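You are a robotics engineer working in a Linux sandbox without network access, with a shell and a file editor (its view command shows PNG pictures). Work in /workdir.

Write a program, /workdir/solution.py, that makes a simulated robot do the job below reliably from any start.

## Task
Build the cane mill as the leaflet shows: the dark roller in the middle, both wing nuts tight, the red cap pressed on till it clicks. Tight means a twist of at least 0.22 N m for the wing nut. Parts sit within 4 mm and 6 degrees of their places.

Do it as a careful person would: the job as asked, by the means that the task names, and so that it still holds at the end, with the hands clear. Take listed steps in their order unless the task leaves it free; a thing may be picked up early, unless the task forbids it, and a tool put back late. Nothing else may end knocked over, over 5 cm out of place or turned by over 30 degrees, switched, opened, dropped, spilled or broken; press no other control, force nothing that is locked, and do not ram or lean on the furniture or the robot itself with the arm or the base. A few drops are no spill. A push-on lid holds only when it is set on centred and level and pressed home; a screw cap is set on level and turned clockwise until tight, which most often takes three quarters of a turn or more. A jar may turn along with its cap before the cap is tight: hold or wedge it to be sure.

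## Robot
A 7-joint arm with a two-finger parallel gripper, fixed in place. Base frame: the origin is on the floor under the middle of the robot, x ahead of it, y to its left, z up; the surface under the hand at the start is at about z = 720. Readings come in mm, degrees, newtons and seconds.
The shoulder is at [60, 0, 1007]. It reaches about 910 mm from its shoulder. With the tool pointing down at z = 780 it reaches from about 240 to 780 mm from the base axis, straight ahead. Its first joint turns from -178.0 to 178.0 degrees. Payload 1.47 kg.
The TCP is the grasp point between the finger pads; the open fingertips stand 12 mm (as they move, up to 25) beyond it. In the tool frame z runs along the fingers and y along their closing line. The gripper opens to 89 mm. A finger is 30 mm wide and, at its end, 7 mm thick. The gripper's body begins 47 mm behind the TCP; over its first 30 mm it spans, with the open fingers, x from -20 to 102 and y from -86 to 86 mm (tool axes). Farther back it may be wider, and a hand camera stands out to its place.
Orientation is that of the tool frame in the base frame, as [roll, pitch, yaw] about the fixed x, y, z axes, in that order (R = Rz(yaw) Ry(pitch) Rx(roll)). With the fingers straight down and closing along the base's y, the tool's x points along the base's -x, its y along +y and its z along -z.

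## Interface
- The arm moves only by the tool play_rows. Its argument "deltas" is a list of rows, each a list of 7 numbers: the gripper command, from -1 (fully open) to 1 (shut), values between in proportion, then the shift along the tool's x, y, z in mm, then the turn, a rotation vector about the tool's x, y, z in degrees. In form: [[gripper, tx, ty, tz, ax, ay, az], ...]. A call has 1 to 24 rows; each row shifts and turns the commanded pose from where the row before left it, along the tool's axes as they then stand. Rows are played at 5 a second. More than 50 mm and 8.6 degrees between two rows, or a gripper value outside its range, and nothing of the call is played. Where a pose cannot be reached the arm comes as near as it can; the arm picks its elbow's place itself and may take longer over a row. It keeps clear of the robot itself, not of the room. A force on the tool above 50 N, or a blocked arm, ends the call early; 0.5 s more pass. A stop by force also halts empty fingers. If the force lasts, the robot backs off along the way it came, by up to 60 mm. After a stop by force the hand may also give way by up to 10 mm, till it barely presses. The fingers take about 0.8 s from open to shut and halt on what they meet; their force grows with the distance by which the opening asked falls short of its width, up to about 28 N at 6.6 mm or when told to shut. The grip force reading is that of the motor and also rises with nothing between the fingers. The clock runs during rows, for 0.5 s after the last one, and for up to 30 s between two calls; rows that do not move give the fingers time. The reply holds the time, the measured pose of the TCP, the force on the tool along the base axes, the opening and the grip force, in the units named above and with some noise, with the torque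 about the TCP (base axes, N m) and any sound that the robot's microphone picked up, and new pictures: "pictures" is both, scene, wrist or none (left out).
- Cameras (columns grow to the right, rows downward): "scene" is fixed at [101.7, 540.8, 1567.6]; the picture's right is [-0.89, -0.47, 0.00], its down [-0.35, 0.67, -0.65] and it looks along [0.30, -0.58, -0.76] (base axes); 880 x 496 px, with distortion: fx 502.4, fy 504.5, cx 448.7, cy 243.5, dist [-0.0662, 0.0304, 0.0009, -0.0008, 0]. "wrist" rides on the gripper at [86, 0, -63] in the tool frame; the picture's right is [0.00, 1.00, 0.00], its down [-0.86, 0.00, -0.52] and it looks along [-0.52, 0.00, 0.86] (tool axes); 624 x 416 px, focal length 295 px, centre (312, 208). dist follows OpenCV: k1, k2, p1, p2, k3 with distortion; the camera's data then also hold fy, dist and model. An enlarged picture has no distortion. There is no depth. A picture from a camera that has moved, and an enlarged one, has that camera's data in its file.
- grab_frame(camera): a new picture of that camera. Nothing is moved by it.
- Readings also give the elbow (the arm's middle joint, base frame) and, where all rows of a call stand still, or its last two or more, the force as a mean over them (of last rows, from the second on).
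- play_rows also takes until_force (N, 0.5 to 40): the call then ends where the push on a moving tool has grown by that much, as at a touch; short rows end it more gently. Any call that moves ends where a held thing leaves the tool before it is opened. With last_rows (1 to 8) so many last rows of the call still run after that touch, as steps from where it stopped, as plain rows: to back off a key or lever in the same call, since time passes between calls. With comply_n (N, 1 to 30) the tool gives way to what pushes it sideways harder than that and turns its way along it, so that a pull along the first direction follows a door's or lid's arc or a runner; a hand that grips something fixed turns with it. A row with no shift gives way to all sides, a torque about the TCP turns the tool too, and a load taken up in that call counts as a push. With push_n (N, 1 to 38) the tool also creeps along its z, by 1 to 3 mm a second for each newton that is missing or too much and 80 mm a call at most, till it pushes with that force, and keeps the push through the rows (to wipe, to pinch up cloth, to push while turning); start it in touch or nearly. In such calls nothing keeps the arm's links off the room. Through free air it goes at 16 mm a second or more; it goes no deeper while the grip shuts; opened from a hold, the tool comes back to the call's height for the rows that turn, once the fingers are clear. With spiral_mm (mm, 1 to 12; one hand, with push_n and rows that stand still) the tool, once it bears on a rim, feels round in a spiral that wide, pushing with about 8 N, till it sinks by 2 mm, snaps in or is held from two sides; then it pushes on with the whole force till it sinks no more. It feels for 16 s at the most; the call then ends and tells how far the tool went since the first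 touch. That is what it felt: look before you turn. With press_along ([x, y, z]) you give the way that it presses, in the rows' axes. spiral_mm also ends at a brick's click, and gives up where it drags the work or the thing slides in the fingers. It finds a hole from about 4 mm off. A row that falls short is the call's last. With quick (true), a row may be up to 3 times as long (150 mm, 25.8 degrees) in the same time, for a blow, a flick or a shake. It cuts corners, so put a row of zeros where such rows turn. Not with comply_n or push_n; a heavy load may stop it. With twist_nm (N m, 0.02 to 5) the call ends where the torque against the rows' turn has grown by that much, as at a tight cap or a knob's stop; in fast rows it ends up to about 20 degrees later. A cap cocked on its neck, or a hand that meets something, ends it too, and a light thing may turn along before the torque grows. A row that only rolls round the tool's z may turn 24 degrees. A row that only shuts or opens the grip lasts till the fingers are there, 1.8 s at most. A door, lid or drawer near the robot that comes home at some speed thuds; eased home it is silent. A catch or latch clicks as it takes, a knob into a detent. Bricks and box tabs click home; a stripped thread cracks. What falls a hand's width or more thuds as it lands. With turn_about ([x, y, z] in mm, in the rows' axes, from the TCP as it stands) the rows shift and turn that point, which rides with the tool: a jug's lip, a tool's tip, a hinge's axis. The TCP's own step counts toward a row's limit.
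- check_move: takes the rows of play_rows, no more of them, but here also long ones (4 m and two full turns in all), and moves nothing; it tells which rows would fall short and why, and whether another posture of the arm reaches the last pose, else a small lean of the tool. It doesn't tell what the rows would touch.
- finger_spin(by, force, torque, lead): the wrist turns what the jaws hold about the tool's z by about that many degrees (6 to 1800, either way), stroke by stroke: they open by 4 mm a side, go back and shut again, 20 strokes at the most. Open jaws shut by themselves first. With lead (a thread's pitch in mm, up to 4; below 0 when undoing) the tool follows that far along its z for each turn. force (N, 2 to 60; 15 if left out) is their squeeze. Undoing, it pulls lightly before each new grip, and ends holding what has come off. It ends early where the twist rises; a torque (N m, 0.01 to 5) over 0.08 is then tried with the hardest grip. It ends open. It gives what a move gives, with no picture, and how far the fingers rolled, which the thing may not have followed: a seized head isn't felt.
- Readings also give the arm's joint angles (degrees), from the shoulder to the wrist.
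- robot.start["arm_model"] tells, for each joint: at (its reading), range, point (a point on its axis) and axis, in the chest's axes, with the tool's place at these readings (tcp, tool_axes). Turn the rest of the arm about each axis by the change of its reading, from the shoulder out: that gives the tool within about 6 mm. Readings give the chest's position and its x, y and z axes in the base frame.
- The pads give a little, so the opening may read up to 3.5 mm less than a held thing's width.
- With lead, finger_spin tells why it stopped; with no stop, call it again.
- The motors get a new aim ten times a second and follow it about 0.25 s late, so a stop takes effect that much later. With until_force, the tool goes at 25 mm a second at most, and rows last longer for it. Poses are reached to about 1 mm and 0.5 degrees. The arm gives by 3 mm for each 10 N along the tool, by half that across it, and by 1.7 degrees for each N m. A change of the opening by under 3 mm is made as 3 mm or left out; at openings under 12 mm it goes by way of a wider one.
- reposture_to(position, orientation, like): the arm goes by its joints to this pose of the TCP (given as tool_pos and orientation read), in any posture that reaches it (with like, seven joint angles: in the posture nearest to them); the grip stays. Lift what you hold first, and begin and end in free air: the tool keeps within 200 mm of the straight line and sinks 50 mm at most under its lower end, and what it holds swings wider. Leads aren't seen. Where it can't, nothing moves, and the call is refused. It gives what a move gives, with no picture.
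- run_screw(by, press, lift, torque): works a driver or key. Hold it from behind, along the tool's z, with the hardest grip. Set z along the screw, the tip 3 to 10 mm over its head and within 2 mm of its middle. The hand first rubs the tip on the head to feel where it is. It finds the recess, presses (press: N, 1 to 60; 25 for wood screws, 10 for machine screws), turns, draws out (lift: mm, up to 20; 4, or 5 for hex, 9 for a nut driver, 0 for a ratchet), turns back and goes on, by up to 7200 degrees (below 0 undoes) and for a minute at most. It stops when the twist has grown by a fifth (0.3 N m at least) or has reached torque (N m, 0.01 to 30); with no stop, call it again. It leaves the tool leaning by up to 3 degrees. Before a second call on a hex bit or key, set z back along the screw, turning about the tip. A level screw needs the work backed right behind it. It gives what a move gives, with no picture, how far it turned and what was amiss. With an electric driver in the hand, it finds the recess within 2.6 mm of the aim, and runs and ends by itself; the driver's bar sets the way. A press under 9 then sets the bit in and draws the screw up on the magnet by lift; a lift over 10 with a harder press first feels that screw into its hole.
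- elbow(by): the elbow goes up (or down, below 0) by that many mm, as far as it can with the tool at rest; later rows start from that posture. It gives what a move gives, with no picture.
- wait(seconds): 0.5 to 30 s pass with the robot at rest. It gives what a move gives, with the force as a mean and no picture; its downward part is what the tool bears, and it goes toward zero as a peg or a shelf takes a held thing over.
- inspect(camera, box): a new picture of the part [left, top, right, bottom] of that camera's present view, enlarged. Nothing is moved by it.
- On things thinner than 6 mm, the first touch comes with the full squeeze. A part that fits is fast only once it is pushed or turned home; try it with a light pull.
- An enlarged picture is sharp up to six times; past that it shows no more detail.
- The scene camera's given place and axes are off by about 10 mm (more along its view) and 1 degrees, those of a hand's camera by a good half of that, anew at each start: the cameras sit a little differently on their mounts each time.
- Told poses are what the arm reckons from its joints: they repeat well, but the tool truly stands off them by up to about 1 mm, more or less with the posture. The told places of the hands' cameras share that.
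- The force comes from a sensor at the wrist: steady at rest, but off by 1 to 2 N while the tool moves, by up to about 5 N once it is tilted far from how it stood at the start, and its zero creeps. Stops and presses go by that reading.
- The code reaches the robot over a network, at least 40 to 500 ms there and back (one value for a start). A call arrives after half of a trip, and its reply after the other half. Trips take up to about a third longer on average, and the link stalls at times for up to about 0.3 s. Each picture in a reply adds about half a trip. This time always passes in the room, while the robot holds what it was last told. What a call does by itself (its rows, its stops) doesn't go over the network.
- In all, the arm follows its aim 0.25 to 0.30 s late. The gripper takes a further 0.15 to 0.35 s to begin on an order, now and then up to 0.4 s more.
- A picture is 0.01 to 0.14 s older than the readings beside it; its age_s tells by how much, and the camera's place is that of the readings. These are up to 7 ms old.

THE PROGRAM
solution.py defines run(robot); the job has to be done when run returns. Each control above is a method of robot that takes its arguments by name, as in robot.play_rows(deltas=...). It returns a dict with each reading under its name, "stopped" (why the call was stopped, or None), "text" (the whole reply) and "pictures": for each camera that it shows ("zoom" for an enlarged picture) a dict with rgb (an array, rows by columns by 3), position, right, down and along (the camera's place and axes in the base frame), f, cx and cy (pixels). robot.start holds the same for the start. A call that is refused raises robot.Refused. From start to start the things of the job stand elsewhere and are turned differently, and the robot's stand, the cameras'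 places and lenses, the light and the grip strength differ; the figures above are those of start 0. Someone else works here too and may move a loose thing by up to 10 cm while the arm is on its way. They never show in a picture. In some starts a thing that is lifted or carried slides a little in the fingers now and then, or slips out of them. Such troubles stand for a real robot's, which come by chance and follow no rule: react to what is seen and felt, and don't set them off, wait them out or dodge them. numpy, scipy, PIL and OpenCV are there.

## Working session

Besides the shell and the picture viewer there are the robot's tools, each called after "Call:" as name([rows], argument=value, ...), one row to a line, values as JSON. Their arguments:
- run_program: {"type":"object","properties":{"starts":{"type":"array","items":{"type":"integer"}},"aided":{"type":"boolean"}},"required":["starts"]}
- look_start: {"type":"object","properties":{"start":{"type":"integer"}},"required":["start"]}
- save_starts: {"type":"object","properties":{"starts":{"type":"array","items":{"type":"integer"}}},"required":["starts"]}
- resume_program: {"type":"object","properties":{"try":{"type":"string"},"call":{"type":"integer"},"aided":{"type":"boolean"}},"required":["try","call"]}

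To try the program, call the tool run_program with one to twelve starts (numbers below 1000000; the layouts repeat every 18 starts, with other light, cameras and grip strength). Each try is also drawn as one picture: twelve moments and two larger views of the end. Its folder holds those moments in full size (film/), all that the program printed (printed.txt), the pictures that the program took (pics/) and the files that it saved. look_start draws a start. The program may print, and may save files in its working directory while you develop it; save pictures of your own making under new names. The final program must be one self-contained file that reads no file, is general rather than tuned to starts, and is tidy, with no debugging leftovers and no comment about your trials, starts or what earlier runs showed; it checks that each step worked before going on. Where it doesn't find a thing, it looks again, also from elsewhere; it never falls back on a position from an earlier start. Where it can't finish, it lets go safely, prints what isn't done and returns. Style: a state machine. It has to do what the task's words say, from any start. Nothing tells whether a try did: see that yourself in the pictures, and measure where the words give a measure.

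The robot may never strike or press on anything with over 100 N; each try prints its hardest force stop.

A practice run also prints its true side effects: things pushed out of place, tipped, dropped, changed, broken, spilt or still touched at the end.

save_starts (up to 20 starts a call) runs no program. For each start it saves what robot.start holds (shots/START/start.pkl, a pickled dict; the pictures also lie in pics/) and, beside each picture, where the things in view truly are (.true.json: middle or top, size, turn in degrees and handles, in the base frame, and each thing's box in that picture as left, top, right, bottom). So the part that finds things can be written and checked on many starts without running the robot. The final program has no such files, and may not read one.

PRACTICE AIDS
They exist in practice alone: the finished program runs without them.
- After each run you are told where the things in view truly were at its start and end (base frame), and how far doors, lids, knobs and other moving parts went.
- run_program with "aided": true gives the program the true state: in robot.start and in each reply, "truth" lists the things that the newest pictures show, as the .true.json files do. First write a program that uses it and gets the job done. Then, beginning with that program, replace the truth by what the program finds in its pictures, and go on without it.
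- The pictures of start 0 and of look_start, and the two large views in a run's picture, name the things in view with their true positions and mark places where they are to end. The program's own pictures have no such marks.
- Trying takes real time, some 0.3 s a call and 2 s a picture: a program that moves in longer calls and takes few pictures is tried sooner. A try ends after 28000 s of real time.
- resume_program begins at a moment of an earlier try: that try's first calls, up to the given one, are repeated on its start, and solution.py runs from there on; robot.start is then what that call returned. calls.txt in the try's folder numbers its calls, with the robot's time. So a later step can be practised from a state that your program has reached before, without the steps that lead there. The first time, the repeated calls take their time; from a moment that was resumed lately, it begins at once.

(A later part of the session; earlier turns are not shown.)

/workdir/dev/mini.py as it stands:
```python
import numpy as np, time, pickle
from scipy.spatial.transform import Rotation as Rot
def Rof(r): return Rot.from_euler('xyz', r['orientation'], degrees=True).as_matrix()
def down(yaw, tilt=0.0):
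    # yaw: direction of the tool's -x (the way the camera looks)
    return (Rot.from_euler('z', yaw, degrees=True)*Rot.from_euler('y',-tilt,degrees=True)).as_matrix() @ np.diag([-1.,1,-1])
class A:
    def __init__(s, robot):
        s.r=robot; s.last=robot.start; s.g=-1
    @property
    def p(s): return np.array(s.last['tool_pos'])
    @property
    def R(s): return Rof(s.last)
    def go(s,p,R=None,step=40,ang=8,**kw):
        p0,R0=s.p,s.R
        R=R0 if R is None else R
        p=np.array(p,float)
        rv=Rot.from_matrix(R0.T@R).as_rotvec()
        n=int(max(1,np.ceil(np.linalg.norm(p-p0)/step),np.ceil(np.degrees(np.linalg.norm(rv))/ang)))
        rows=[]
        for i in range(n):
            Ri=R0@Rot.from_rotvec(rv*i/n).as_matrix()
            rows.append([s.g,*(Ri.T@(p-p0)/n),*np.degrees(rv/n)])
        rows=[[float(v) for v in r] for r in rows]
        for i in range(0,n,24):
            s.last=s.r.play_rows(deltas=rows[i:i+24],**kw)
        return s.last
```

View /tmp/a.png

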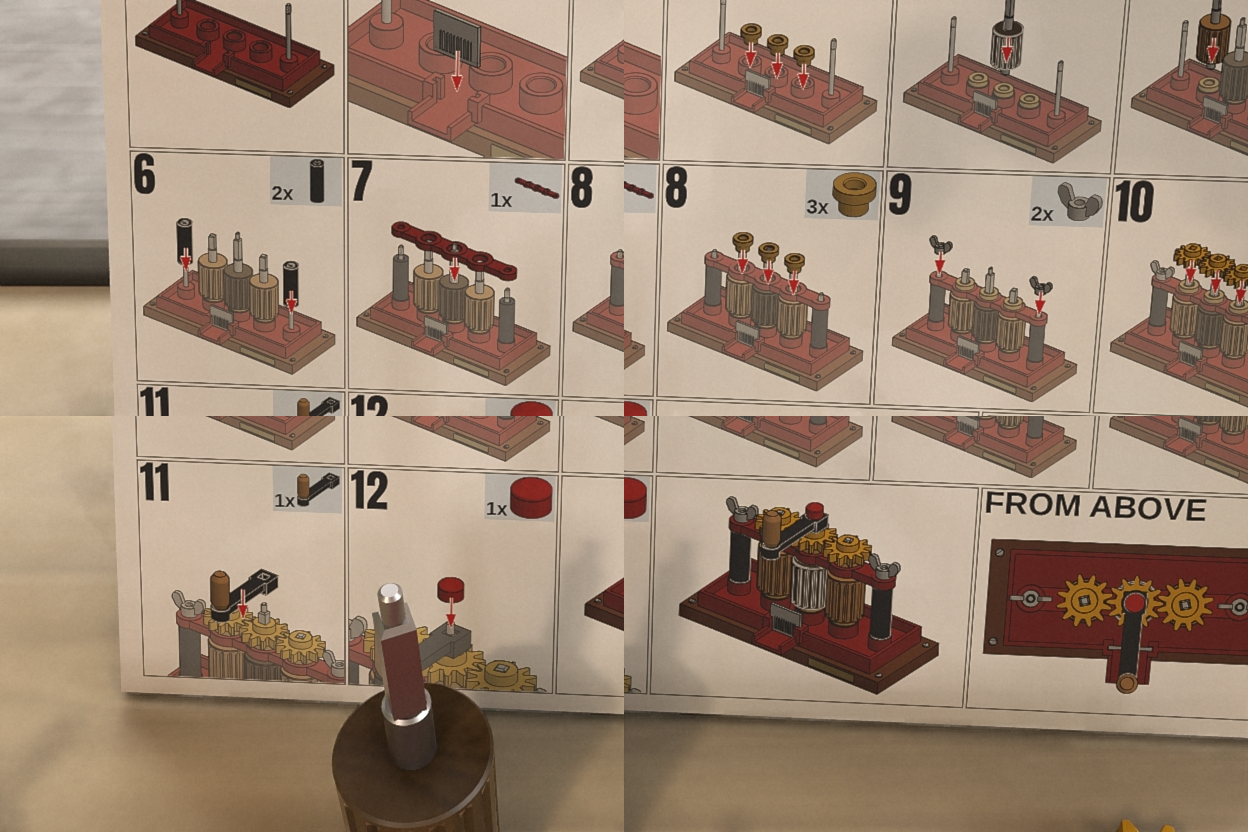

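```bash
cd /workdir; cat > /tmp/k.py <<'E'
import pickle,numpy as np
from scipy.spatial.transform import Rotation as Rot
np.set_printoptions(precision=2,suppress=True,linewidth=150)
for s in [0,2,9]:
    d=pickle.load(open(f'shots/{s}/start.pkl','rb')); m=d['arm_model']
    # undo joints to get zero pose
    P=np.array(m['point']);Ax=np.array(m['axis']);tcp=np.array(m['tcp']);T=np.array(m['tool_axes']).T
    for i in range(7):
        R=Rot.from_rotvec(-np.radians(m['at'][i])*Ax[i]/np.linalg.norm(Ax[i])).as_matrix()
        for j in range(i+1,7):
            P[j]=P[i]+R@(P[j]-P[i]);Ax[j]=R@Ax[j]
        tcp=P[i]+R@(tcp-P[i]);T=R@T
    print(np.c_[P,Ax],tcp,T,m['range'],sep='\n')
for s in range(18):
    d=pickle.load(open(f'shots/{s}/start.pkl','rb')); print(d['joint angles'],d['pictures']['scene']['position'],d['pictures']['wrist']['f'], d['width'])
E
python3 /tmp/k.py
```

```text
[[ 60.     0.     0.     0.     0.     1.  ]
 [ 60.     0.     0.     0.     1.     0.  ]
 [ 59.98   0.02 293.02  -0.     0.     1.  ]
 [112.43   0.02 293.03   0.     1.     0.  ]
 [ 34.89   0.01 635.61  -0.     0.     1.  ]
 [ 34.89   0.01 635.61   0.     1.     0.  ]
 [-41.09   0.07 732.65  -0.     0.     1.  ]]
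[-41.2    0.11 882.45]
[[-1. -0. -0.]
 [ 0. -1.  0.]
 [-0.  0.  1.]]
[[-175.0, 175.0], [-116.0, 118.0], [-175.0, 175.0], [-3.0, 181.0], [-175.0, 175.0], [-95.0, 178.0], [-175.0, 175.0]]
[[ 60.     0.     0.     0.     0.     1.  ]
 [ 60.     0.     0.     0.     1.     0.  ]
 [ 60.04  -0.04 292.99  -0.     0.     1.  ]
 [112.51  -0.08 293.    -0.     1.    -0.  ]
 [ 35.03  -0.04 635.49   0.    -0.     1.  ]
 [ 35.03  -0.04 635.49  -0.     1.     0.  ]
 [-40.98  -0.03 732.51   0.    -0.     1.  ]]
[-40.95   0.05 882.31]
[[-1. -0.  0.]
 [ 0. -1. -0.]
 [ 0. -0.  1.]]
[[-175.0, 175.0], [-116.0, 118.0], [-175.0, 175.0], [-3.0, 181.0], [-175.0, 175.0], [-95.0, 178.0], [-175.0, 175.0]]
[[ 60.     0.     0.     0.     0.     1.  ]
 [ 60.     0.     0.     0.     1.     0.  ]
 [ 60.01  -0.02 292.99   0.    -0.     1.  ]
 [112.55  -0.03 292.95   0.     1.     0.  ]
 [ 35.01   0.   635.47   0.     0.     1.  ]
 [ 35.01   0.   635.47   0.     1.    -0.  ]
 [-40.9    0.   732.51   0.     0.     1.  ]]
[-40.9   -0.01 882.31]
[[-1. -0.  0.]
 [ 0. -1.  0.]
 [ 0.  0.  1.]]
[[-175.0, 175.0], [-116.0, 118.0], [-175.0, 175.0], [-3.0, 181.0], [-175.0, 175.0], [-95.0, 178.0], [-175.0, 175.0]]
[-37.3, -8.9, 2.6, 103.7, 0.3, 85.0, 145.1] [ 101.7  540.8 1567.6] 295.3 88.8
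[-43.2, 1.8, 0.8, 105.0, -0.1, 73.1, 137.6] [ 101.7  406.4 1703.5] 295.3 88.8
[79.7, -47.7, -44.8, 117.5, -31.8, 99.0, -139.5] [  63.7  699.7 1642.2] 295.3 88.8
[-42.6, -16.0, 23.7, 117.8, 6.7, 76.9, 158.9] [ -49.2 1049.6 1569.3] 295.3 88.7
[64.4, -11.2, -33.6, 105.9, -6.2, 83.4, -148.0] [ 159.1 -494.  1645.6] 295.3 88.8
[-39.8, -12.9, 3.6, 114.0, 0.8, 78.9, 143.6] [  16.2 1012.  1745.5] 295.3 88.9
[-36.8, -21.0, 17.8, 125.9, 6.5, 74.3, 158.2] [ -23.8  669.  1549.8] 295.3 88.8
[66.9, -39.1, -37.8, 125.0, -22.6, 88.0, -143.2] [  94.6  535.6 1664.6] 295.3 88.8
[65.7, -37.4, -27.3, 118.0, -16.3, 96.0, -138.4] [  -3.   773.4 1591.5] 295.3 88.7
[43.9, -10.7, 2.5, 103.7, 0.5, 86.8, -133.7] [ 169.5  949.1 1557.8] 295.3 88.8
[-36.2, -19.3, 12.7, 125.3, 4.3, 73.7, 154.5] [-131.9  838.4 1897.6] 295.3 88.8
[-54.5, -15.3, 0.0, 121.1, 0.0, 74.1, 125.7] [ -21.2  592.  1404.9] 295.3 88.8
[-36.5, -10.8, -2.6, 113.8, -0.5, 76.8, 141.0] [   2.7  522.3 1553.4] 295.3 88.8
[-45.4, -8.5, 16.6, 113.1, 2.5, 75.1, 150.5] [  18.9 -792.5 1462.2] 295.3 88.8
[54.4, -14.2, -21.4, 121.2, -5.4, 72.1, -144.8] [ -185.5 -1089.3  1623.5] 295.3 88.8
[-55.1, -10.5, 29.8, 105.3, 5.2, 83.8, 153.7] [  74.6  408.4 1706.2] 295.3 88.9
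[47.3, -4.6, 0.2, 110.3, 0.0, 74.4, -132.5] [ 125.  -669.8 1580.3] 295.3 88.9
[56.3, -18.4, -36.4, 120.7, -11.2, 74.5, -155.6] [ -193.  -1094.6  1601. ] 295.3 88.9
```

```bash
cd /workdir; cat >> dev/mini.py <<'E'
JP=np.array([[60,0,0],[60,0,0],[60,0,293],[112.5,0,293],[35,0,635.5],[35,0,635.5],[-41,0,732.5]],float)+[0,0,1007]
JA=np.array([[0,0,1],[0,1,0]]*3+[[0,0,1]],float)
TCP0=np.array([-41,0,882.3+1007]); R00=np.diag([-1.,-1,1])
def fk(q):
    R=np.eye(3); t=np.zeros(3); P=[];AX=[]
    for i in range(7):
        P.append(R@JP[i]+t); AX.append(R@JA[i])
        Ri=Rot.from_rotvec(np.radians(q[i])*JA[i]).as_matrix()
        t=t+R@(JP[i]-Ri@JP[i]); R=R@Ri
    return R@TCP0+t,R@R00,np.array(P),np.array(AX)
def ik(p,R,q0):
    q=np.array(q0,float)
    for it in range(100):
        a,B,P,AX=fk(q)
        e=np.r_[(p-a)/300,Rot.from_matrix(R@B.T).as_rotvec()]
        if np.abs(e).max()<1e-5: break
        J=np.r_[np.cross(AX,a-P).T/300,AX.T]
        dq=np.degrees(J.T@np.linalg.solve(J@J.T+1e-4*np.eye(6),e))
        q+=dq*min(1,15/np.abs(dq).max())
    return q
def proj(pic,P):
    d=np.atleast_2d(P)-pic['position']
    z=d@pic['along']
    return np.c_[pic['cx']+pic['f']*(d@pic['right'])/z,pic['cy']+pic['f']*(d@pic['down'])/z]
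def brief(r): return f"t={r['clock']} p={r['tool_pos']} o={r['orientation']} F={r['contact_force']} T={r['wrist_torque']} w={r['width']} g={r['grip_force']} q={r['joint angles']} st={r['stopped']}"
def repost(a,p,R):
    p=np.array(p,float)
    az=np.degrees(np.arctan2(p[1],p[0]-60)); yaw=np.degrees(np.arctan2(-R[1,0],-R[0,0]))
    q=ik(p,R,[az,10,0,100,0,70,(az-yaw+360)%360-180])
    a.last=a.r.reposture_to(position=[float(v) for v in p],orientation=[float(v) for v in Rot.from_matrix(R).as_euler('xyz',degrees=True)],like=[float(v) for v in q])
    print('repost',np.round(q,1),brief(a.last))
E
cat dev/mini.py > solution.py; cat >> solution.py <<'E'
def run(robot):
    a=A(robot)
    t=time.time()
    sc=robot.start['pictures']['scene']
    repost(a,[400,150,1000],down(118))
    print(time.time()-t)
    def rows(rs,**k):
        a.last=robot.play_rows(deltas=rs,**k); print(rs[0],len(rs),brief(a.last),round(time.time()-t,1))
    Z=[-1,0,0,0,0,0,0]
    rows([Z]);rows([Z])
    rows([[-1,40,0,0,0,0,0]]);rows([Z]);rows([Z]);rows([Z])
    rows([[-1,-40,0,0,0,0,0]]);rows([[-1,0,40,0,0,0,0]]);rows([[-1,0,-40,0,0,0,0]]);rows([Z]);rows([Z])
    for i in range(4): rows([[-1,0.2,0,0,0,0,0]])
    rows([Z])
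    def shot():
        u=proj(sc,a.p+[0,0,110])[0]
        robot.inspect(camera='scene',box=[int(u[0]-150),max(0,int(u[1]-110)),int(u[0]+150),int(u[1]+110)])
    a.go([400,150,950],down(152));rows([Z]);shot()
    a.go([400,150,950],down(215));rows([Z]);shot()
    a.go([400,150,950],down(305));rows([Z]);shot()
    for g in [-0.5,0,0.5,0.8,0.9,1]:
        rows([[g,0,0,0,0,0,0]]*2)
    shot()
    a.go([400,150,950],down(125));rows([Z]);shot()
E
```

```text
(no output)
```

Call:
run_program(starts=[0])

```text
start 0: the program ran to its end; ended at 44 s after 36 calls; force stops 0; side effects: none; picture: runs/005_start0/film.png
truly, at the start (base frame, mm): pale roller middle [516.0, 271.0, 786.0], turned 123.0 degrees; brass bush middle [480.0, 371.0, 731.0], turned 58.0 degrees; brass bush middle [491.0, 115.0, 731.0], turned 29.0 degrees; brass bush middle [407.0, 152.0, 731.0], turned 77.0 degrees; black pillar middle [373.0, -313.0, 757.0], turned 19.0 degrees; brass bush middle [347.0, 184.0, 731.0], turned -88.0 degrees; brass bush middle [466.0, 187.0, 731.0], turned 78.0 degrees; brass bush middle [411.0, 220.0, 731.0], turned -63.0 degrees; dark king roller middle [695.0, 15.0, 798.0], turned -158.0 degrees; red head beam middle [459.0, -288.0, 726.0], turned -99.0 degrees; yellow gear middle [683.0, -197.0, 731.0], turned 127.0 degrees; yellow gear middle [366.0, -419.0, 731.0], turned -114.0 degrees; black pillar middle [552.0, -520.0, 757.0], turned -103.0 degrees; yellow gear middle [467.0, -525.0, 731.0], turned 37.0 degrees; mill crank middle [344.0, -206.0, 751.0], turned 36.0 degrees; juice strainer middle [440.0, 26.0, 744.0], turned -116.0 degrees
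truly, at the end (base frame, mm): pale roller middle [516.0, 271.0, 786.0], turned 123.0 degrees; brass bush middle [480.0, 371.0, 731.0], turned 58.0 degrees; brass bush middle [491.0, 115.0, 731.0], turned 29.0 degrees; brass bush middle [407.0, 152.0, 731.0], turned 77.0 degrees; brass bush middle [347.0, 184.0, 731.0], turned -88.0 degrees; brass bush middle [466.0, 187.0, 731.0], turned 78.0 degrees; brass bush middle [411.0, 220.0, 731.0], turned -63.0 degrees; dark king roller middle [695.0, 15.0, 798.0], turned -158.0 degrees; red head beam middle [459.0, -288.0, 726.0], turned -99.0 degrees; yellow gear middle [366.0, -419.0, 731.0], turned -114.0 degrees; black pillar middle [552.0, -520.0, 757.0], turned -103.0 degrees; yellow gear middle [467.0, -525.0, 731.0], turned 37.0 degrees; mill crank middle [344.0, -206.0, 751.0], turned 36.0 degrees; juice strainer middle [440.0, 26.0, 744.0], turned -116.0 degrees; pale roller middle [620.0, 225.0, 793.0], turned -90.0 degrees; wing nut middle [316.0, -24.0, 729.0], turned -92.0 degrees
 0, 0, 0, 0] 1 t=15.8 p=[400.0, 149.8, 999.6] o=[-179.9, 0.0, -62.1] F=[0.1, 0.1, -0.1] T=[-0.02, 0.02, -0.01] w=88.8 g=0.1 q=[21.0, -20.2, 2.4, 131.7, 0.9, 68.4, 85.1] st=None 14.9
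[-1, 0.2, 0, 0, 0, 0, 0] 1 t=16.7 p=[400.0, 149.8, 999.5] o=[-179.9, 0.0, -62.1] F=[0.1, 0.3, 0.2] T=[-0.04, 0.01, -0.01] w=88.8 g=0.1 q=[21.0, -20.2, 2.4, 131.7, 0.9, 68.4, 85.1] st=None 16.1
[-1, 0, 0, 0, 0, 0, 0] 1 t=17.6 p=[400.0, 149.8, 999.5] o=[-179.9, 0.0, -62.1] F=[-0.1, 0.1, 0.0] T=[-0.02, -0.02, -0.01] w=88.8 g=0.0 q=[21.0, -20.2, 2.4, 131.7, 0.9, 68.4, 85.1] st=None 16.8
[-1, 0, 0, 0, 0, 0, 0] 1 t=20.1 p=[400.8, 149.3, 950.6] o=[179.8, 0.0, -27.9] F=[-0.1, 0.4, -0.2] T=[-0.06, -0.01, 0.0] w=88.8 g=0.1 q=[25.2, -17.6, -1.4, 137.7, -0.7, 60.1, 52.2] st=None 19.1
[-1, 0, 0, 0, 0, 0, 0] 1 t=23.5 p=[399.3, 150.5, 949.4] o=[-179.9, 0.1, 34.8] F=[-0.1, 0.1, 0.0] T=[-0.01, -0.01, 0.0] w=88.8 g=0.1 q=[35.6, -18.1, -10.9, 138.0, -3.8, 60.0, -7.7] st=None 24.6
[-1, 0, 0, 0, 0, 0, 0] 1 t=27.8 p=[400.0, 149.5, 950.6] o=[179.8, 0.2, 125.2] F=[0.1, -0.2, -0.1] T=[0.04, 0.01, 0.0] w=88.8 g=0.1 q=[46.8, -19.4, -21.4, 138.0, -8.2, 60.2, -94.6] st=None 30.6
[-0.5, 0, 0, 0, 0, 0, 0] 2 t=29.5 p=[400.0, 149.5, 950.6] o=[179.8, 0.2, 125.2] F=[0.1, -0.2, -0.2] T=[0.04, 0.02, 0.0] w=66.9 g=0.1 q=[46.8, -19.4, -21.4, 138.0, -8.2, 60.2, -94.6] st=None 34.0
[0, 0, 0, 0, 0, 0, 0] 2 t=31.2 p=[400.0, 149.5, 950.6] o=[179.8, 0.2, 125.2] F=[0.1, -0.1, -0.2] T=[0.03, 0.01, 0.0] w=44.0 g=0.1 q=[46.8, -19.4, -21.4, 138.0, -8.2, 60.2, -94.6] st=None 35.6
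[0.5, 0, 0, 0, 0, 0, 0] 2 t=32.9 p=[400.0, 149.5, 950.6] o=[179.8, 0.2, 125.2] F=[0.0, -0.2, 0.2] T=[0.04, 0.0, 0.0] w=22.1 g=0.0 q=[46.8, -19.4, -21.4, 138.0, -8.2, 60.2, -94.6] st=None 37.3
[0.8, 0, 0, 0, 0, 0, 0] 2 t=34.3 p=[400.0, 149.5, 950.6] o=[179.8, 0.2, 125.2] F=[0.2, -0.2, -0.1] T=[0.03, 0.02, 0.0] w=8.1 g=0.0 q=[46.8, -19.4, -21.4, 138.0, -8.2, 60.2, -94.6] st=None 39.1
[0.9, 0, 0, 0, 0, 0, 0] 2 t=36.0 p=[400.0, 149.5, 950.6] o=[179.8, 0.2, 125.2] F=[0.1, -0.2, -0.1] T=[0.03, 0.02, 0.0] w=3.6 g=0.2 q=[46.8, -19.4, -21.4, 138.0, -8.2, 60.2, -94.6] st=None 40.6
[1, 0, 0, 0, 0, 0, 0] 2 t=37.5 p=[400.0, 149.5, 950.6] o=[179.8, 0.2, 125.2] F=[0.0, -0.2, -0.2] T=[0.03, 0.0, 0.0] w=0.0 g=22.5 q=[46.8, -19.4, -21.4, 138.0, -8.2, 60.2, -94.6] st=None 42.6
[-1, 0, 0, 0, 0, 0, 0] 1 t=43.3 p=[399.3, 149.9, 951.4] o=[-180.0, 0.2, -95.8] F=[0.0, 0.3, 0.1] T=[-0.05, 0.0, 0.0] w=88.5 g=0.0 q=[148.2, -115.8, -40.6, 128.5, -81.8, 143.5, -175.4] st=None 50.6
```

```bash
cd /workdir; head -18 runs/005_start0/printed.txt; ls runs/005_start0/pics; python3 - <<'E'
from PIL import Image
W=Image.new('RGB',(880*2,497*2))
for j,n in enumerate([1,2,3,4]):
    W.paste(Image.open(f'runs/005_start0/pics/00{n}_zoom.png'),((j%2)*880,(j//2)*497))
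W.save('/tmp/a.png')
E
```

```text
repost [ 23.8 -20.1   0.  131.6   0.   68.5  85.8] t=2.8 p=[400.6, 149.7, 999.9] o=[-179.9, 0.0, -62.1] F=[0.1, 0.1, -0.3] T=[-0.02, 0.02, 0.0] w=88.8 g=0.0 q=[22.0, -20.1, 1.5, 131.6, 0.6, 68.4, 85.3] st=None
3.051969528198242
[-1, 0, 0, 0, 0, 0, 0] 1 t=4.4 p=[400.2, 150.6, 999.9] o=[-179.9, 0.0, -62.1] F=[0.2, 0.3, 0.0] T=[-0.04, 0.04, 0.0] w=88.8 g=0.0 q=[22.1, -20.1, 1.6, 131.6, 0.6, 68.4, 85.4] st=None 4.5
[-1, 0, 0, 0, 0, 0, 0] 1 t=5.3 p=[400.2, 150.6, 1000.0] o=[-179.9, 0.0, -62.1] F=[0.1, 0.3, -0.1] T=[-0.04, 0.02, 0.0] w=88.8 g=0.1 q=[22.1, -20.1, 1.6, 131.6, 0.6, 68.4, 85.4] st=None 5.2
[-1, 40, 0, 0, 0, 0, 0] 1 t=6.2 p=[418.8, 114.6, 999.8] o=[-179.9, 0.1, -62.1] F=[0.1, -0.2, 0.0] T=[0.02, 0.01, -0.01] w=88.8 g=0.0 q=[19.7, -19.1, -1.8, 130.8, -0.5, 68.3, 80.3] st=None 6.3
[-1, 0, 0, 0, 0, 0, 0] 1 t=7.1 p=[418.7, 114.3, 999.7] o=[-179.9, 0.0, -62.1] F=[0.1, 0.0, 0.0] T=[0.0, 0.02, 0.0] w=88.8 g=0.1 q=[19.7, -19.2, -1.8, 130.9, -0.6, 68.3, 80.3] st=None 7.0
[-1, 0, 0, 0, 0, 0, 0] 1 t=7.9 p=[418.7, 114.3, 999.7] o=[-179.9, 0.0, -62.1] F=[0.1, 0.1, -0.1] T=[-0.02, 0.01, 0.0] w=88.8 g=0.1 q=[19.7, -19.2, -1.8, 130.9, -0.6, 68.3, 80.3] st=None 7.7
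[-1, 0, 0, 0, 0, 0, 0] 1 t=8.8 p=[418.7, 114.3, 999.7] o=[-179.9, 0.0, -62.1] F=[-0.1, 0.0, 0.0] T=[0.0, -0.01, 0.0] w=88.8 g=0.1 q=[19.7, -19.2, -1.8, 130.9, -0.6, 68.3, 80.3] st=None 8.4
[-1, -40, 0, 0, 0, 0, 0] 1 t=9.7 p=[400.0, 149.9, 1000.0] o=[-179.9, -0.1, -62.1] F=[0.5, 0.4, -0.4] T=[-0.05, 0.08, 0.0] w=88.8 g=0.1 q=[21.6, -20.2, 2.0, 131.7, 0.6, 68.4, 85.4] st=None 9.1
[-1, 0, 40, 0, 0, 0, 0] 1 t=10.6 p=[364.1, 130.7, 1000.0] o=[-179.8, 0.0, -62.1] F=[-0.2, 0.1, -0.3] T=[-0.02, -0.01, 0.0] w=88.8 g=0.1 q=[21.2, -28.6, 1.7, 138.4, 0.9, 70.1, 84.5] st=None 9.9
[-1, 0, -40, 0, 0, 0, 0] 1 t=11.4 p=[400.5, 149.9, 999.7] o=[179.9, 0.0, -62.1] F=[-0.2, 0.3, 0.1] T=[-0.05, -0.04, 0.0] w=88.8 g=0.0 q=[21.0, -19.9, 2.4, 131.4, 0.9, 68.5, 85.1] st=None 11.0
[-1, 0, 0, 0, 0, 0, 0] 1 t=12.3 p=[400.0, 149.8, 999.5] o=[-179.9, 0.0, -62.1] F=[0.0, 0.2, 0.0] T=[-0.03, 0.01, 0.0] w=88.8 g=0.1 q=[21.0, -20.2, 2.4, 131.7, 0.9, 68.4, 85.1] st=None 11.9
[-1, 0, 0, 0, 0, 0, 0] 1 t=13.2 p=[400.0, 149.8, 999.6] o=[-179.9, 0.0, -62.1] F=[-0.1, 0.2, 0.1] T=[-0.03, -0.01, 0.0] w=88.8 g=0.0 q=[21.0, -20.2, 2.4, 131.7, 0.9, 68.4, 85.1] st=None 12.6
[-1, 0.2, 0, 0, 0, 0, 0] 1 t=14.1 p=[400.0, 149.8, 999.5] o=[-179.9, 0.0, -62.1] F=[0.0, 0.1, 0.1] T=[-0.02, 0.01, 0.0] w=88.8 g=0.0 q=[21.0, -20.2, 2.4, 131.7, 0.9, 68.4, 85.1] st=None 13.5
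[-1, 0.2, 0, 0, 0, 0, 0] 1 t=14.9 p=[400.0, 149.8, 999.5] o=[-179.9, 0.0, -62.1] F=[0.0, 0.2, 0.0] T=[-0.03, 0.01, 0.0] w=88.8 g=0.0 q=[21.0, -20.2, 2.4, 131.7, 0.9, 68.4, 85.1] st=None 14.2
[-1, 0.2, 0, 0, 0, 0, 0] 1 t=15.8 p=[400.0, 149.8, 999.6] o=[-179.9, 0.0, -62.1] F=[0.1, 0.1, -0.1] T=[-0.02, 0.02, -0.01] w=88.8 g=0.1 q=[21.0, -20.2, 2.4, 131.7, 0.9, 68.4, 85.1] st=None 14.9
[-1, 0.2, 0, 0, 0, 0, 0] 1 t=16.7 p=[400.0, 149.8, 999.5] o=[-179.9, 0.0, -62.1] F=[0.1, 0.3, 0.2] T=[-0.04, 0.01, -0.01] w=88.8 g=0.1 q=[21.0, -20.2, 2.4, 131.7, 0.9, 68.4, 85.1] st=None 16.1
[-1, 0, 0, 0, 0, 0, 0] 1 t=17.6 p=[400.0, 149.8, 999.5] o=[-179.9, 0.0, -62.1] F=[-0.1, 0.1, 0.0] T=[-0.02, -0.02, -0.01] w=88.8 g=0.0 q=[21.0, -20.2, 2.4, 131.7, 0.9, 68.4, 85.1] st=None 16.8
000_scene.json
000_scene.png
000_wrist.json
000_wrist.png
023_zoom.json
023_zoom.png
027_zoom.json
027_zoom.png
031_zoom.json
031_zoom.png
039_zoom.json
039_zoom.png
043_zoom.json
043_zoom.pngTraceback (most recent call last):
  File "<stdin>", line 4, in <module>
    fp = builtins.open(filename, "rb")
FileNotFoundError: [Errno 2] No such file or directory: 'runs/005_start0/pics/001_zoom.png'
```

View /tmp/a.png

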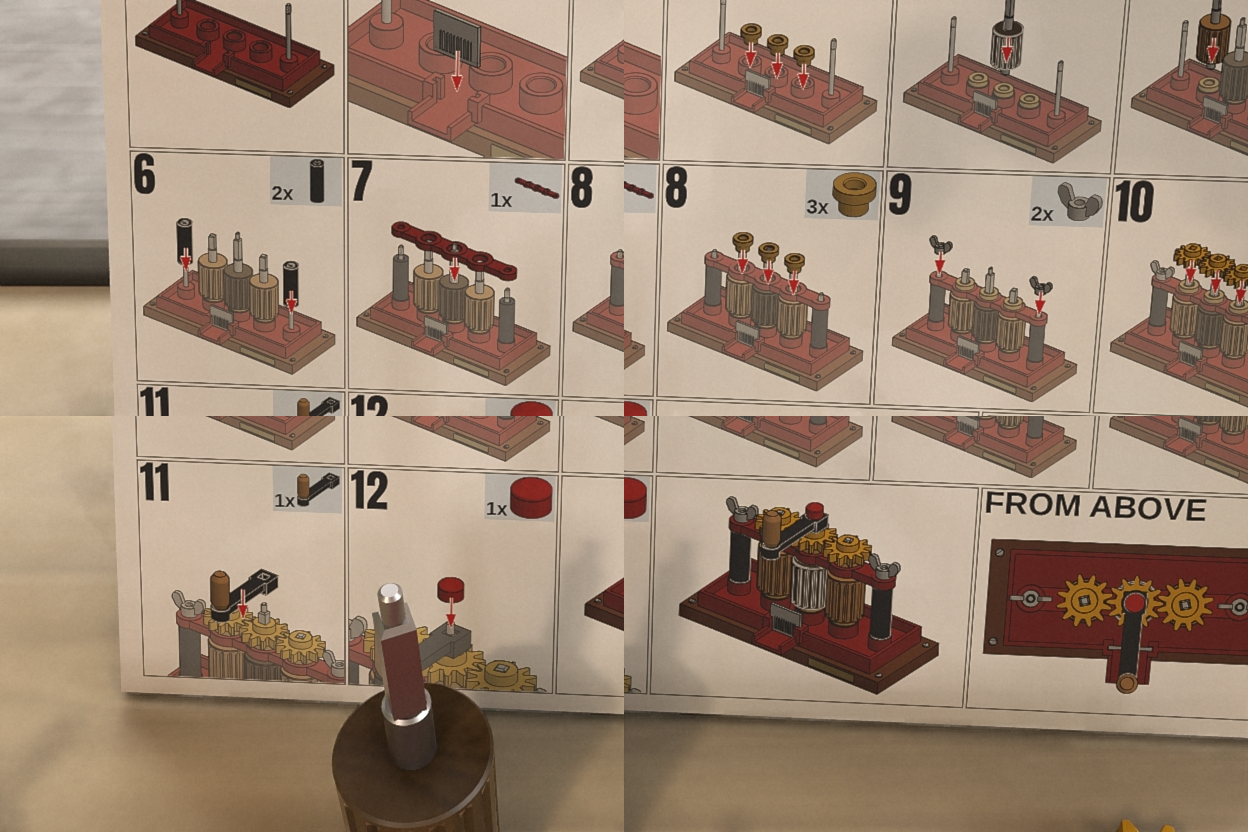

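```bash
cd /workdir; cat > dev/mont.py <<'E'
import sys,os
from PIL import Image,ImageDraw
# usage: mont.py cols scale files...
cols=int(sys.argv[1]); sc=float(sys.argv[2]); fs=sys.argv[3:]
ims=[Image.open(f).convert('RGB') for f in fs]
ims=[i.resize((int(i.width*sc),int(i.height*sc)),Image.LANCZOS) if sc!=1 else i for i in ims]
w=max(i.width for i in ims);h=max(i.height for i in ims)
W=Image.new('RGB',(w*cols,h*((len(ims)+cols-1)//cols)))
for j,(i,f) in enumerate(zip(ims,fs)):
    ImageDraw.Draw(i).text((3,3),os.path.basename(f),fill=(255,255,0))
    W.paste(i,((j%cols)*w,(j//cols)*h))
W.save('/tmp/a.png'); print(W.size)
E
python3 dev/mont.py 2 1 runs/005_start0/pics/0{23,27,31,39}_zoom.png
```

```text
(1760, 994)
```

View /tmp/a.png

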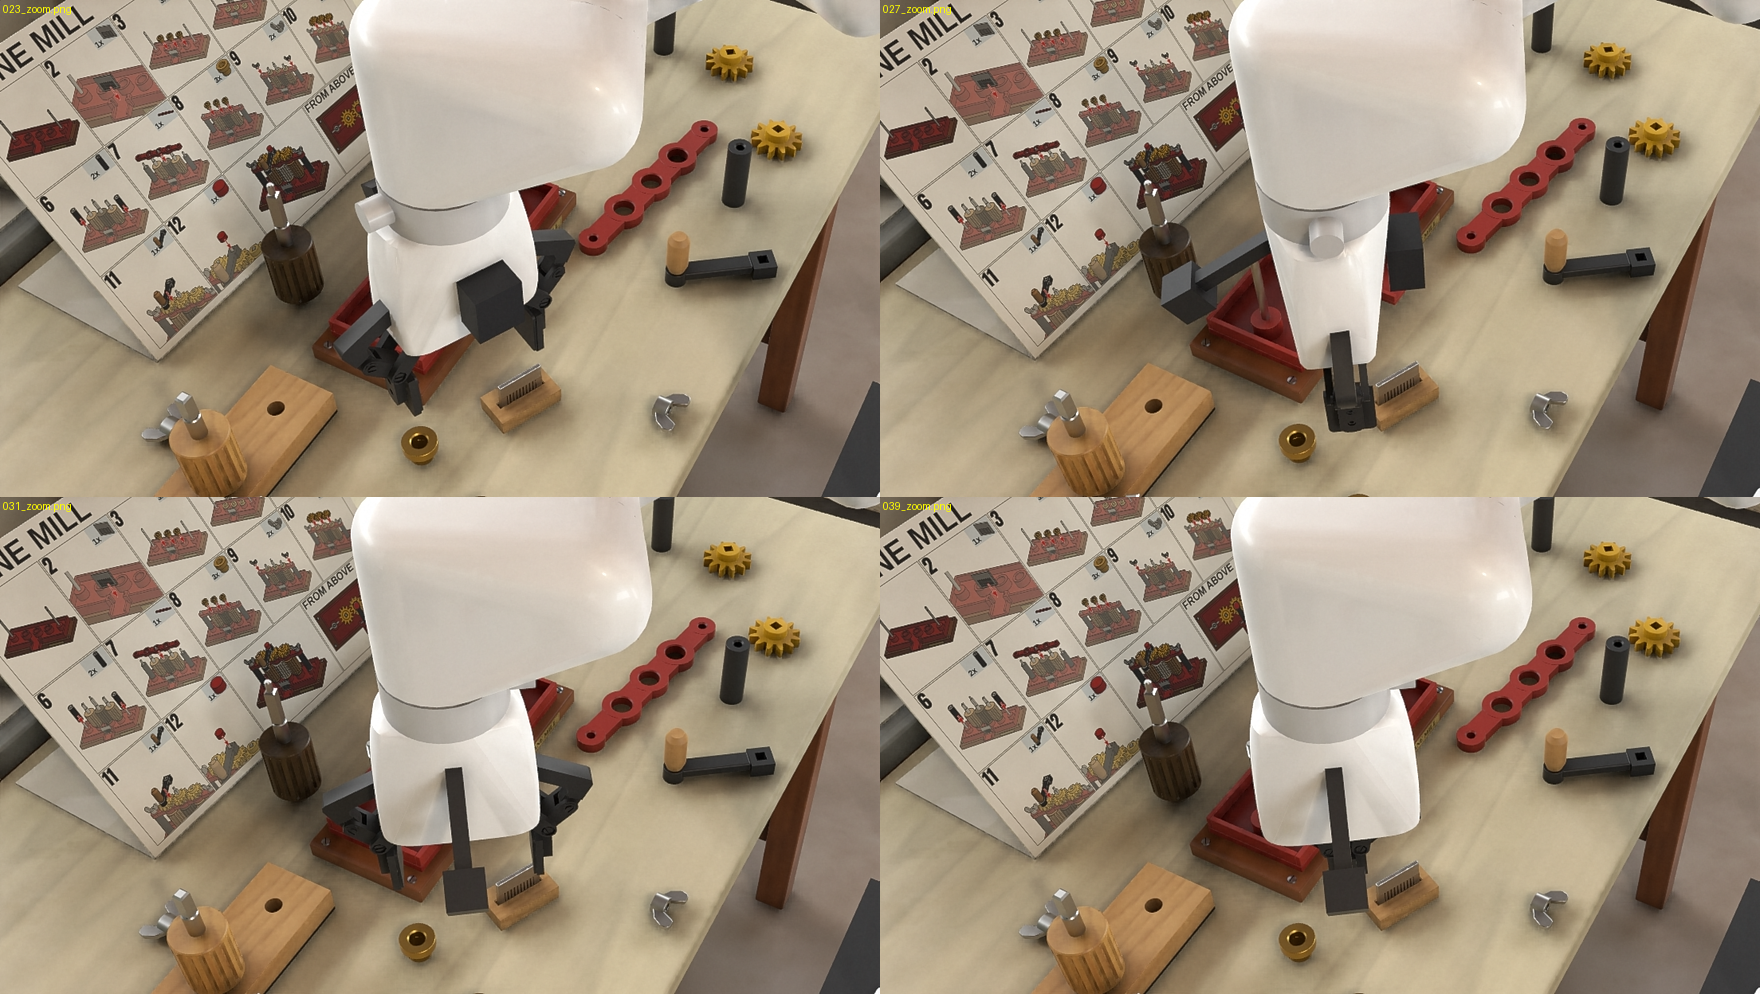

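```bash
cd /workdir; cat dev/mini.py > solution.py; cat >> solution.py <<'E'
def run(robot):
    a=A(robot)
    t=time.time()
    sc=robot.start['pictures']['scene']
    repost(a,[500,0,1000],down(90))
    def rows(rs,**k):
        a.last=robot.play_rows(deltas=rs,**k); print(rs[0][:7],len(rs),a.last['clock'],a.last['tool_pos'],a.last['orientation'],a.last['joint angles'],round(time.time()-t,1))
    Z=[-1,0,0,0,0,0,0]
    rows([Z])
    for i in range(12): rows([[-1,0.2,0,0,0,0,0]])
    for i in range(6): rows([[-1,-0.5,0,0,0,0,0]])
    for i in range(6): rows([[-1,0,0.5,0,0,0,0]])
    for i in range(6): rows([[-1,0,-0.5,0,0,0,0]])
    for i in range(4): rows([[-1,0,0,0.5,0,0,0]])
    for i in range(4): rows([[-1,0,0,-0.5,0,0,0]])
    for i in range(3): rows([[-1,0,1,0,0,0,0]])
    for i in range(3): rows([[-1,0,-1,0,0,0,0]])
    for i in range(3): rows([[-1,0,0,0,0,0,0.2]])
    for i in range(3):
        rows([[-1,0,0,5,0,0,0]]*4+[Z]); rows([[-1,0,0,-5,0,0,0]]*4+[Z])
    P=np.array([380,230,1050.])
    def shot():
        u=proj(sc,a.p-a.R[:,2]*70)[0]
        robot.inspect(camera='scene',box=[int(u[0]-150),max(0,int(u[1]-100)),int(u[0]+150),int(u[1]+100)])
    v=P+[0,-45,45]-sc['position']; v/=np.linalg.norm(v)
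    z=np.array([0,0,-1.]); z-=v*(z@v); z/=np.linalg.norm(z)
    a.go(P,np.c_[v,np.cross(z,v),z]); rows([Z]); shot()
    for g in [0.2,0.75]:
        rows([[g,0,0,0,0,0,0]]); shot()
    a.g=0.75
    a.go(P,np.c_[np.cross(-v,z),-v,z]); rows([[0.75,0,0,0,0,0,0]]); shot()
E
```

```text
(no output)
```

Call:
run_program(starts=[0])

```text
start 0: the program ran to its end; ended at 66 s after 65 calls; force stops 0; side effects: none; picture: runs/006_start0/film.png
truly, at the start (base frame, mm): pale roller middle [516.0, 271.0, 786.0], turned 123.0 degrees; brass bush middle [480.0, 371.0, 731.0], turned 58.0 degrees; brass bush middle [491.0, 115.0, 731.0], turned 29.0 degrees; brass bush middle [407.0, 152.0, 731.0], turned 77.0 degrees; black pillar middle [373.0, -313.0, 757.0], turned 19.0 degrees; brass bush middle [347.0, 184.0, 731.0], turned -88.0 degrees; brass bush middle [466.0, 187.0, 731.0], turned 78.0 degrees; brass bush middle [411.0, 220.0, 731.0], turned -63.0 degrees; dark king roller middle [695.0, 15.0, 798.0], turned -158.0 degrees; red head beam middle [459.0, -288.0, 726.0], turned -99.0 degrees; yellow gear middle [683.0, -197.0, 731.0], turned 127.0 degrees; yellow gear middle [366.0, -419.0, 731.0], turned -114.0 degrees; black pillar middle [552.0, -520.0, 757.0], turned -103.0 degrees; yellow gear middle [467.0, -525.0, 731.0], turned 37.0 degrees; mill crank middle [344.0, -206.0, 751.0], turned 36.0 degrees; juice strainer middle [440.0, 26.0, 744.0], turned -116.0 degrees
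truly, at the end (base frame, mm): pale roller middle [516.0, 271.0, 786.0], turned 123.0 degrees; brass bush middle [480.0, 371.0, 731.0], turned 58.0 degrees; brass bush middle [491.0, 115.0, 731.0], turned 29.0 degrees; brass bush middle [407.0, 152.0, 731.0], turned 77.0 degrees; black pillar middle [373.0, -313.0, 757.0], turned 19.0 degrees; brass bush middle [347.0, 184.0, 731.0], turned -88.0 degrees; brass bush middle [466.0, 187.0, 731.0], turned 78.0 degrees; brass bush middle [411.0, 220.0, 731.0], turned -63.0 degrees; dark king roller middle [695.0, 15.0, 798.0], turned -158.0 degrees; red head beam middle [459.0, -288.0, 726.0], turned -99.0 degrees; yellow gear middle [683.0, -197.0, 731.0], turned 127.0 degrees; yellow gear middle [366.0, -419.0, 731.0], turned -114.0 degrees; black pillar middle [552.0, -520.0, 757.0], turned -103.0 degrees; yellow gear middle [467.0, -525.0, 731.0], turned 37.0 degrees; mill crank middle [344.0, -206.0, 751.0], turned 36.0 degrees; juice strainer middle [440.0, 26.0, 744.0], turned -116.0 degrees
.2 [500.3, 0.5, 999.3] [179.8, -0.1, -90.2] [-3.0, -6.5, 2.9, 118.7, 0.3, 68.0, 90.0] 39.6
[-1, 0, 0, -0.5, 0, 0, 0] 1 36.1 [500.4, 0.4, 1000.5] [179.8, -0.1, -90.2] [-3.0, -6.6, 2.9, 118.6, 0.3, 68.2, 90.0] 40.9
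[-1, 0, 1, 0, 0, 0, 0] 1 37.0 [499.1, 0.9, 1000.5] [179.8, -0.1, -90.2] [-2.9, -6.8, 3.0, 118.9, 0.3, 68.2, 90.1] 42.1
[-1, 0, 1, 0, 0, 0, 0] 1 37.9 [497.8, 0.4, 1000.2] [179.8, -0.1, -90.2] [-3.0, -7.0, 2.9, 119.1, 0.3, 68.2, 90.0] 43.2
[-1, 0, 1, 0, 0, 0, 0] 1 38.8 [496.9, 0.9, 1000.2] [179.8, -0.1, -90.2] [-2.9, -7.3, 2.9, 119.3, 0.3, 68.1, 90.1] 43.9
[-1, 0, -1, 0, 0, 0, 0] 1 39.6 [498.0, 0.3, 1000.3] [179.8, -0.1, -90.2] [-3.0, -7.0, 2.9, 119.0, 0.3, 68.2, 90.0] 44.6
[-1, 0, -1, 0, 0, 0, 0] 1 40.5 [498.9, 0.8, 1000.3] [179.8, -0.1, -90.2] [-2.9, -6.8, 3.0, 118.9, 0.3, 68.2, 90.1] 45.5
[-1, 0, -1, 0, 0, 0, 0] 1 41.4 [500.3, 0.2, 1000.2] [179.8, -0.1, -90.2] [-3.0, -6.6, 2.9, 118.6, 0.3, 68.2, 90.0] 46.4
[-1, 0, 0, 0, 0, 0, 0.2] 1 42.3 [500.3, 0.3, 1000.3] [179.8, -0.1, -90.2] [-3.0, -6.6, 2.9, 118.6, 0.3, 68.2, 90.0] 47.3
[-1, 0, 0, 0, 0, 0, 0.2] 1 43.1 [500.3, 0.3, 1000.3] [179.8, -0.1, -90.2] [-3.0, -6.6, 2.9, 118.6, 0.3, 68.2, 90.0] 48.5
[-1, 0, 0, 0, 0, 0, 0.2] 1 44.0 [500.3, 0.3, 1000.3] [179.8, -0.1, -90.7] [-3.0, -6.6, 3.0, 118.6, 0.3, 68.2, 90.6] 49.4
[-1, 0, 0, 5, 0, 0, 0] 5 45.7 [500.6, 0.4, 979.9] [179.8, -0.1, -90.7] [-3.0, -5.8, 3.0, 121.1, 0.2, 64.8, 90.6] 51.1
[-1, 0, 0, -5, 0, 0, 0] 5 47.4 [500.1, 0.7, 1000.3] [179.8, -0.1, -90.7] [-3.0, -6.6, 3.0, 118.7, 0.3, 68.1, 90.5] 52.8
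[-1, 0, 0, 5, 0, 0, 0] 5 49.0 [500.1, 0.5, 979.7] [179.8, -0.1, -90.7] [-3.0, -5.8, 3.0, 121.2, 0.2, 64.8, 90.6] 55.2
[-1, 0, 0, -5, 0, 0, 0] 5 50.7 [500.1, 0.4, 1000.3] [179.8, -0.1, -90.7] [-3.0, -6.7, 3.0, 118.7, 0.3, 68.1, 90.6] 57.3
[-1, 0, 0, 5, 0, 0, 0] 5 52.4 [499.9, 0.4, 979.8] [179.8, -0.1, -90.7] [-3.0, -5.8, 3.0, 121.2, 0.2, 64.8, 90.6] 59.3
[-1, 0, 0, -5, 0, 0, 0] 5 54.1 [500.2, 0.7, 1000.1] [179.8, -0.1, -90.7] [-3.0, -6.7, 3.0, 118.7, 0.3, 68.1, 90.6] 61.2
[-1, 0, 0, 0, 0, 0, 0] 1 57.3 [379.4, 229.5, 1049.8] [-179.8, 46.2, -51.8] [7.4, -6.1, 3.8, 117.5, 40.6, 93.0, 56.0] 64.2
[0.2, 0, 0, 0, 0, 0, 0] 1 59.2 [379.5, 229.5, 1049.9] [-179.8, 46.2, -51.8] [7.4, -6.1, 3.8, 117.4, 40.6, 93.0, 56.0] 67.9
[0.75, 0, 0, 0, 0, 0, 0] 1 60.9 [379.5, 229.5, 1049.9] [-179.8, 46.2, -51.8] [7.4, -6.1, 3.8, 117.5, 40.6, 93.0, 56.0] 71.0
[0.75, 0, 0, 0, 0, 0, 0] 1 65.2 [379.4, 229.9, 1049.6] [133.9, 0.0, -141.8] [4.6, -6.0, 6.6, 117.2, 40.6, 93.2, 146.0] 77.7
```

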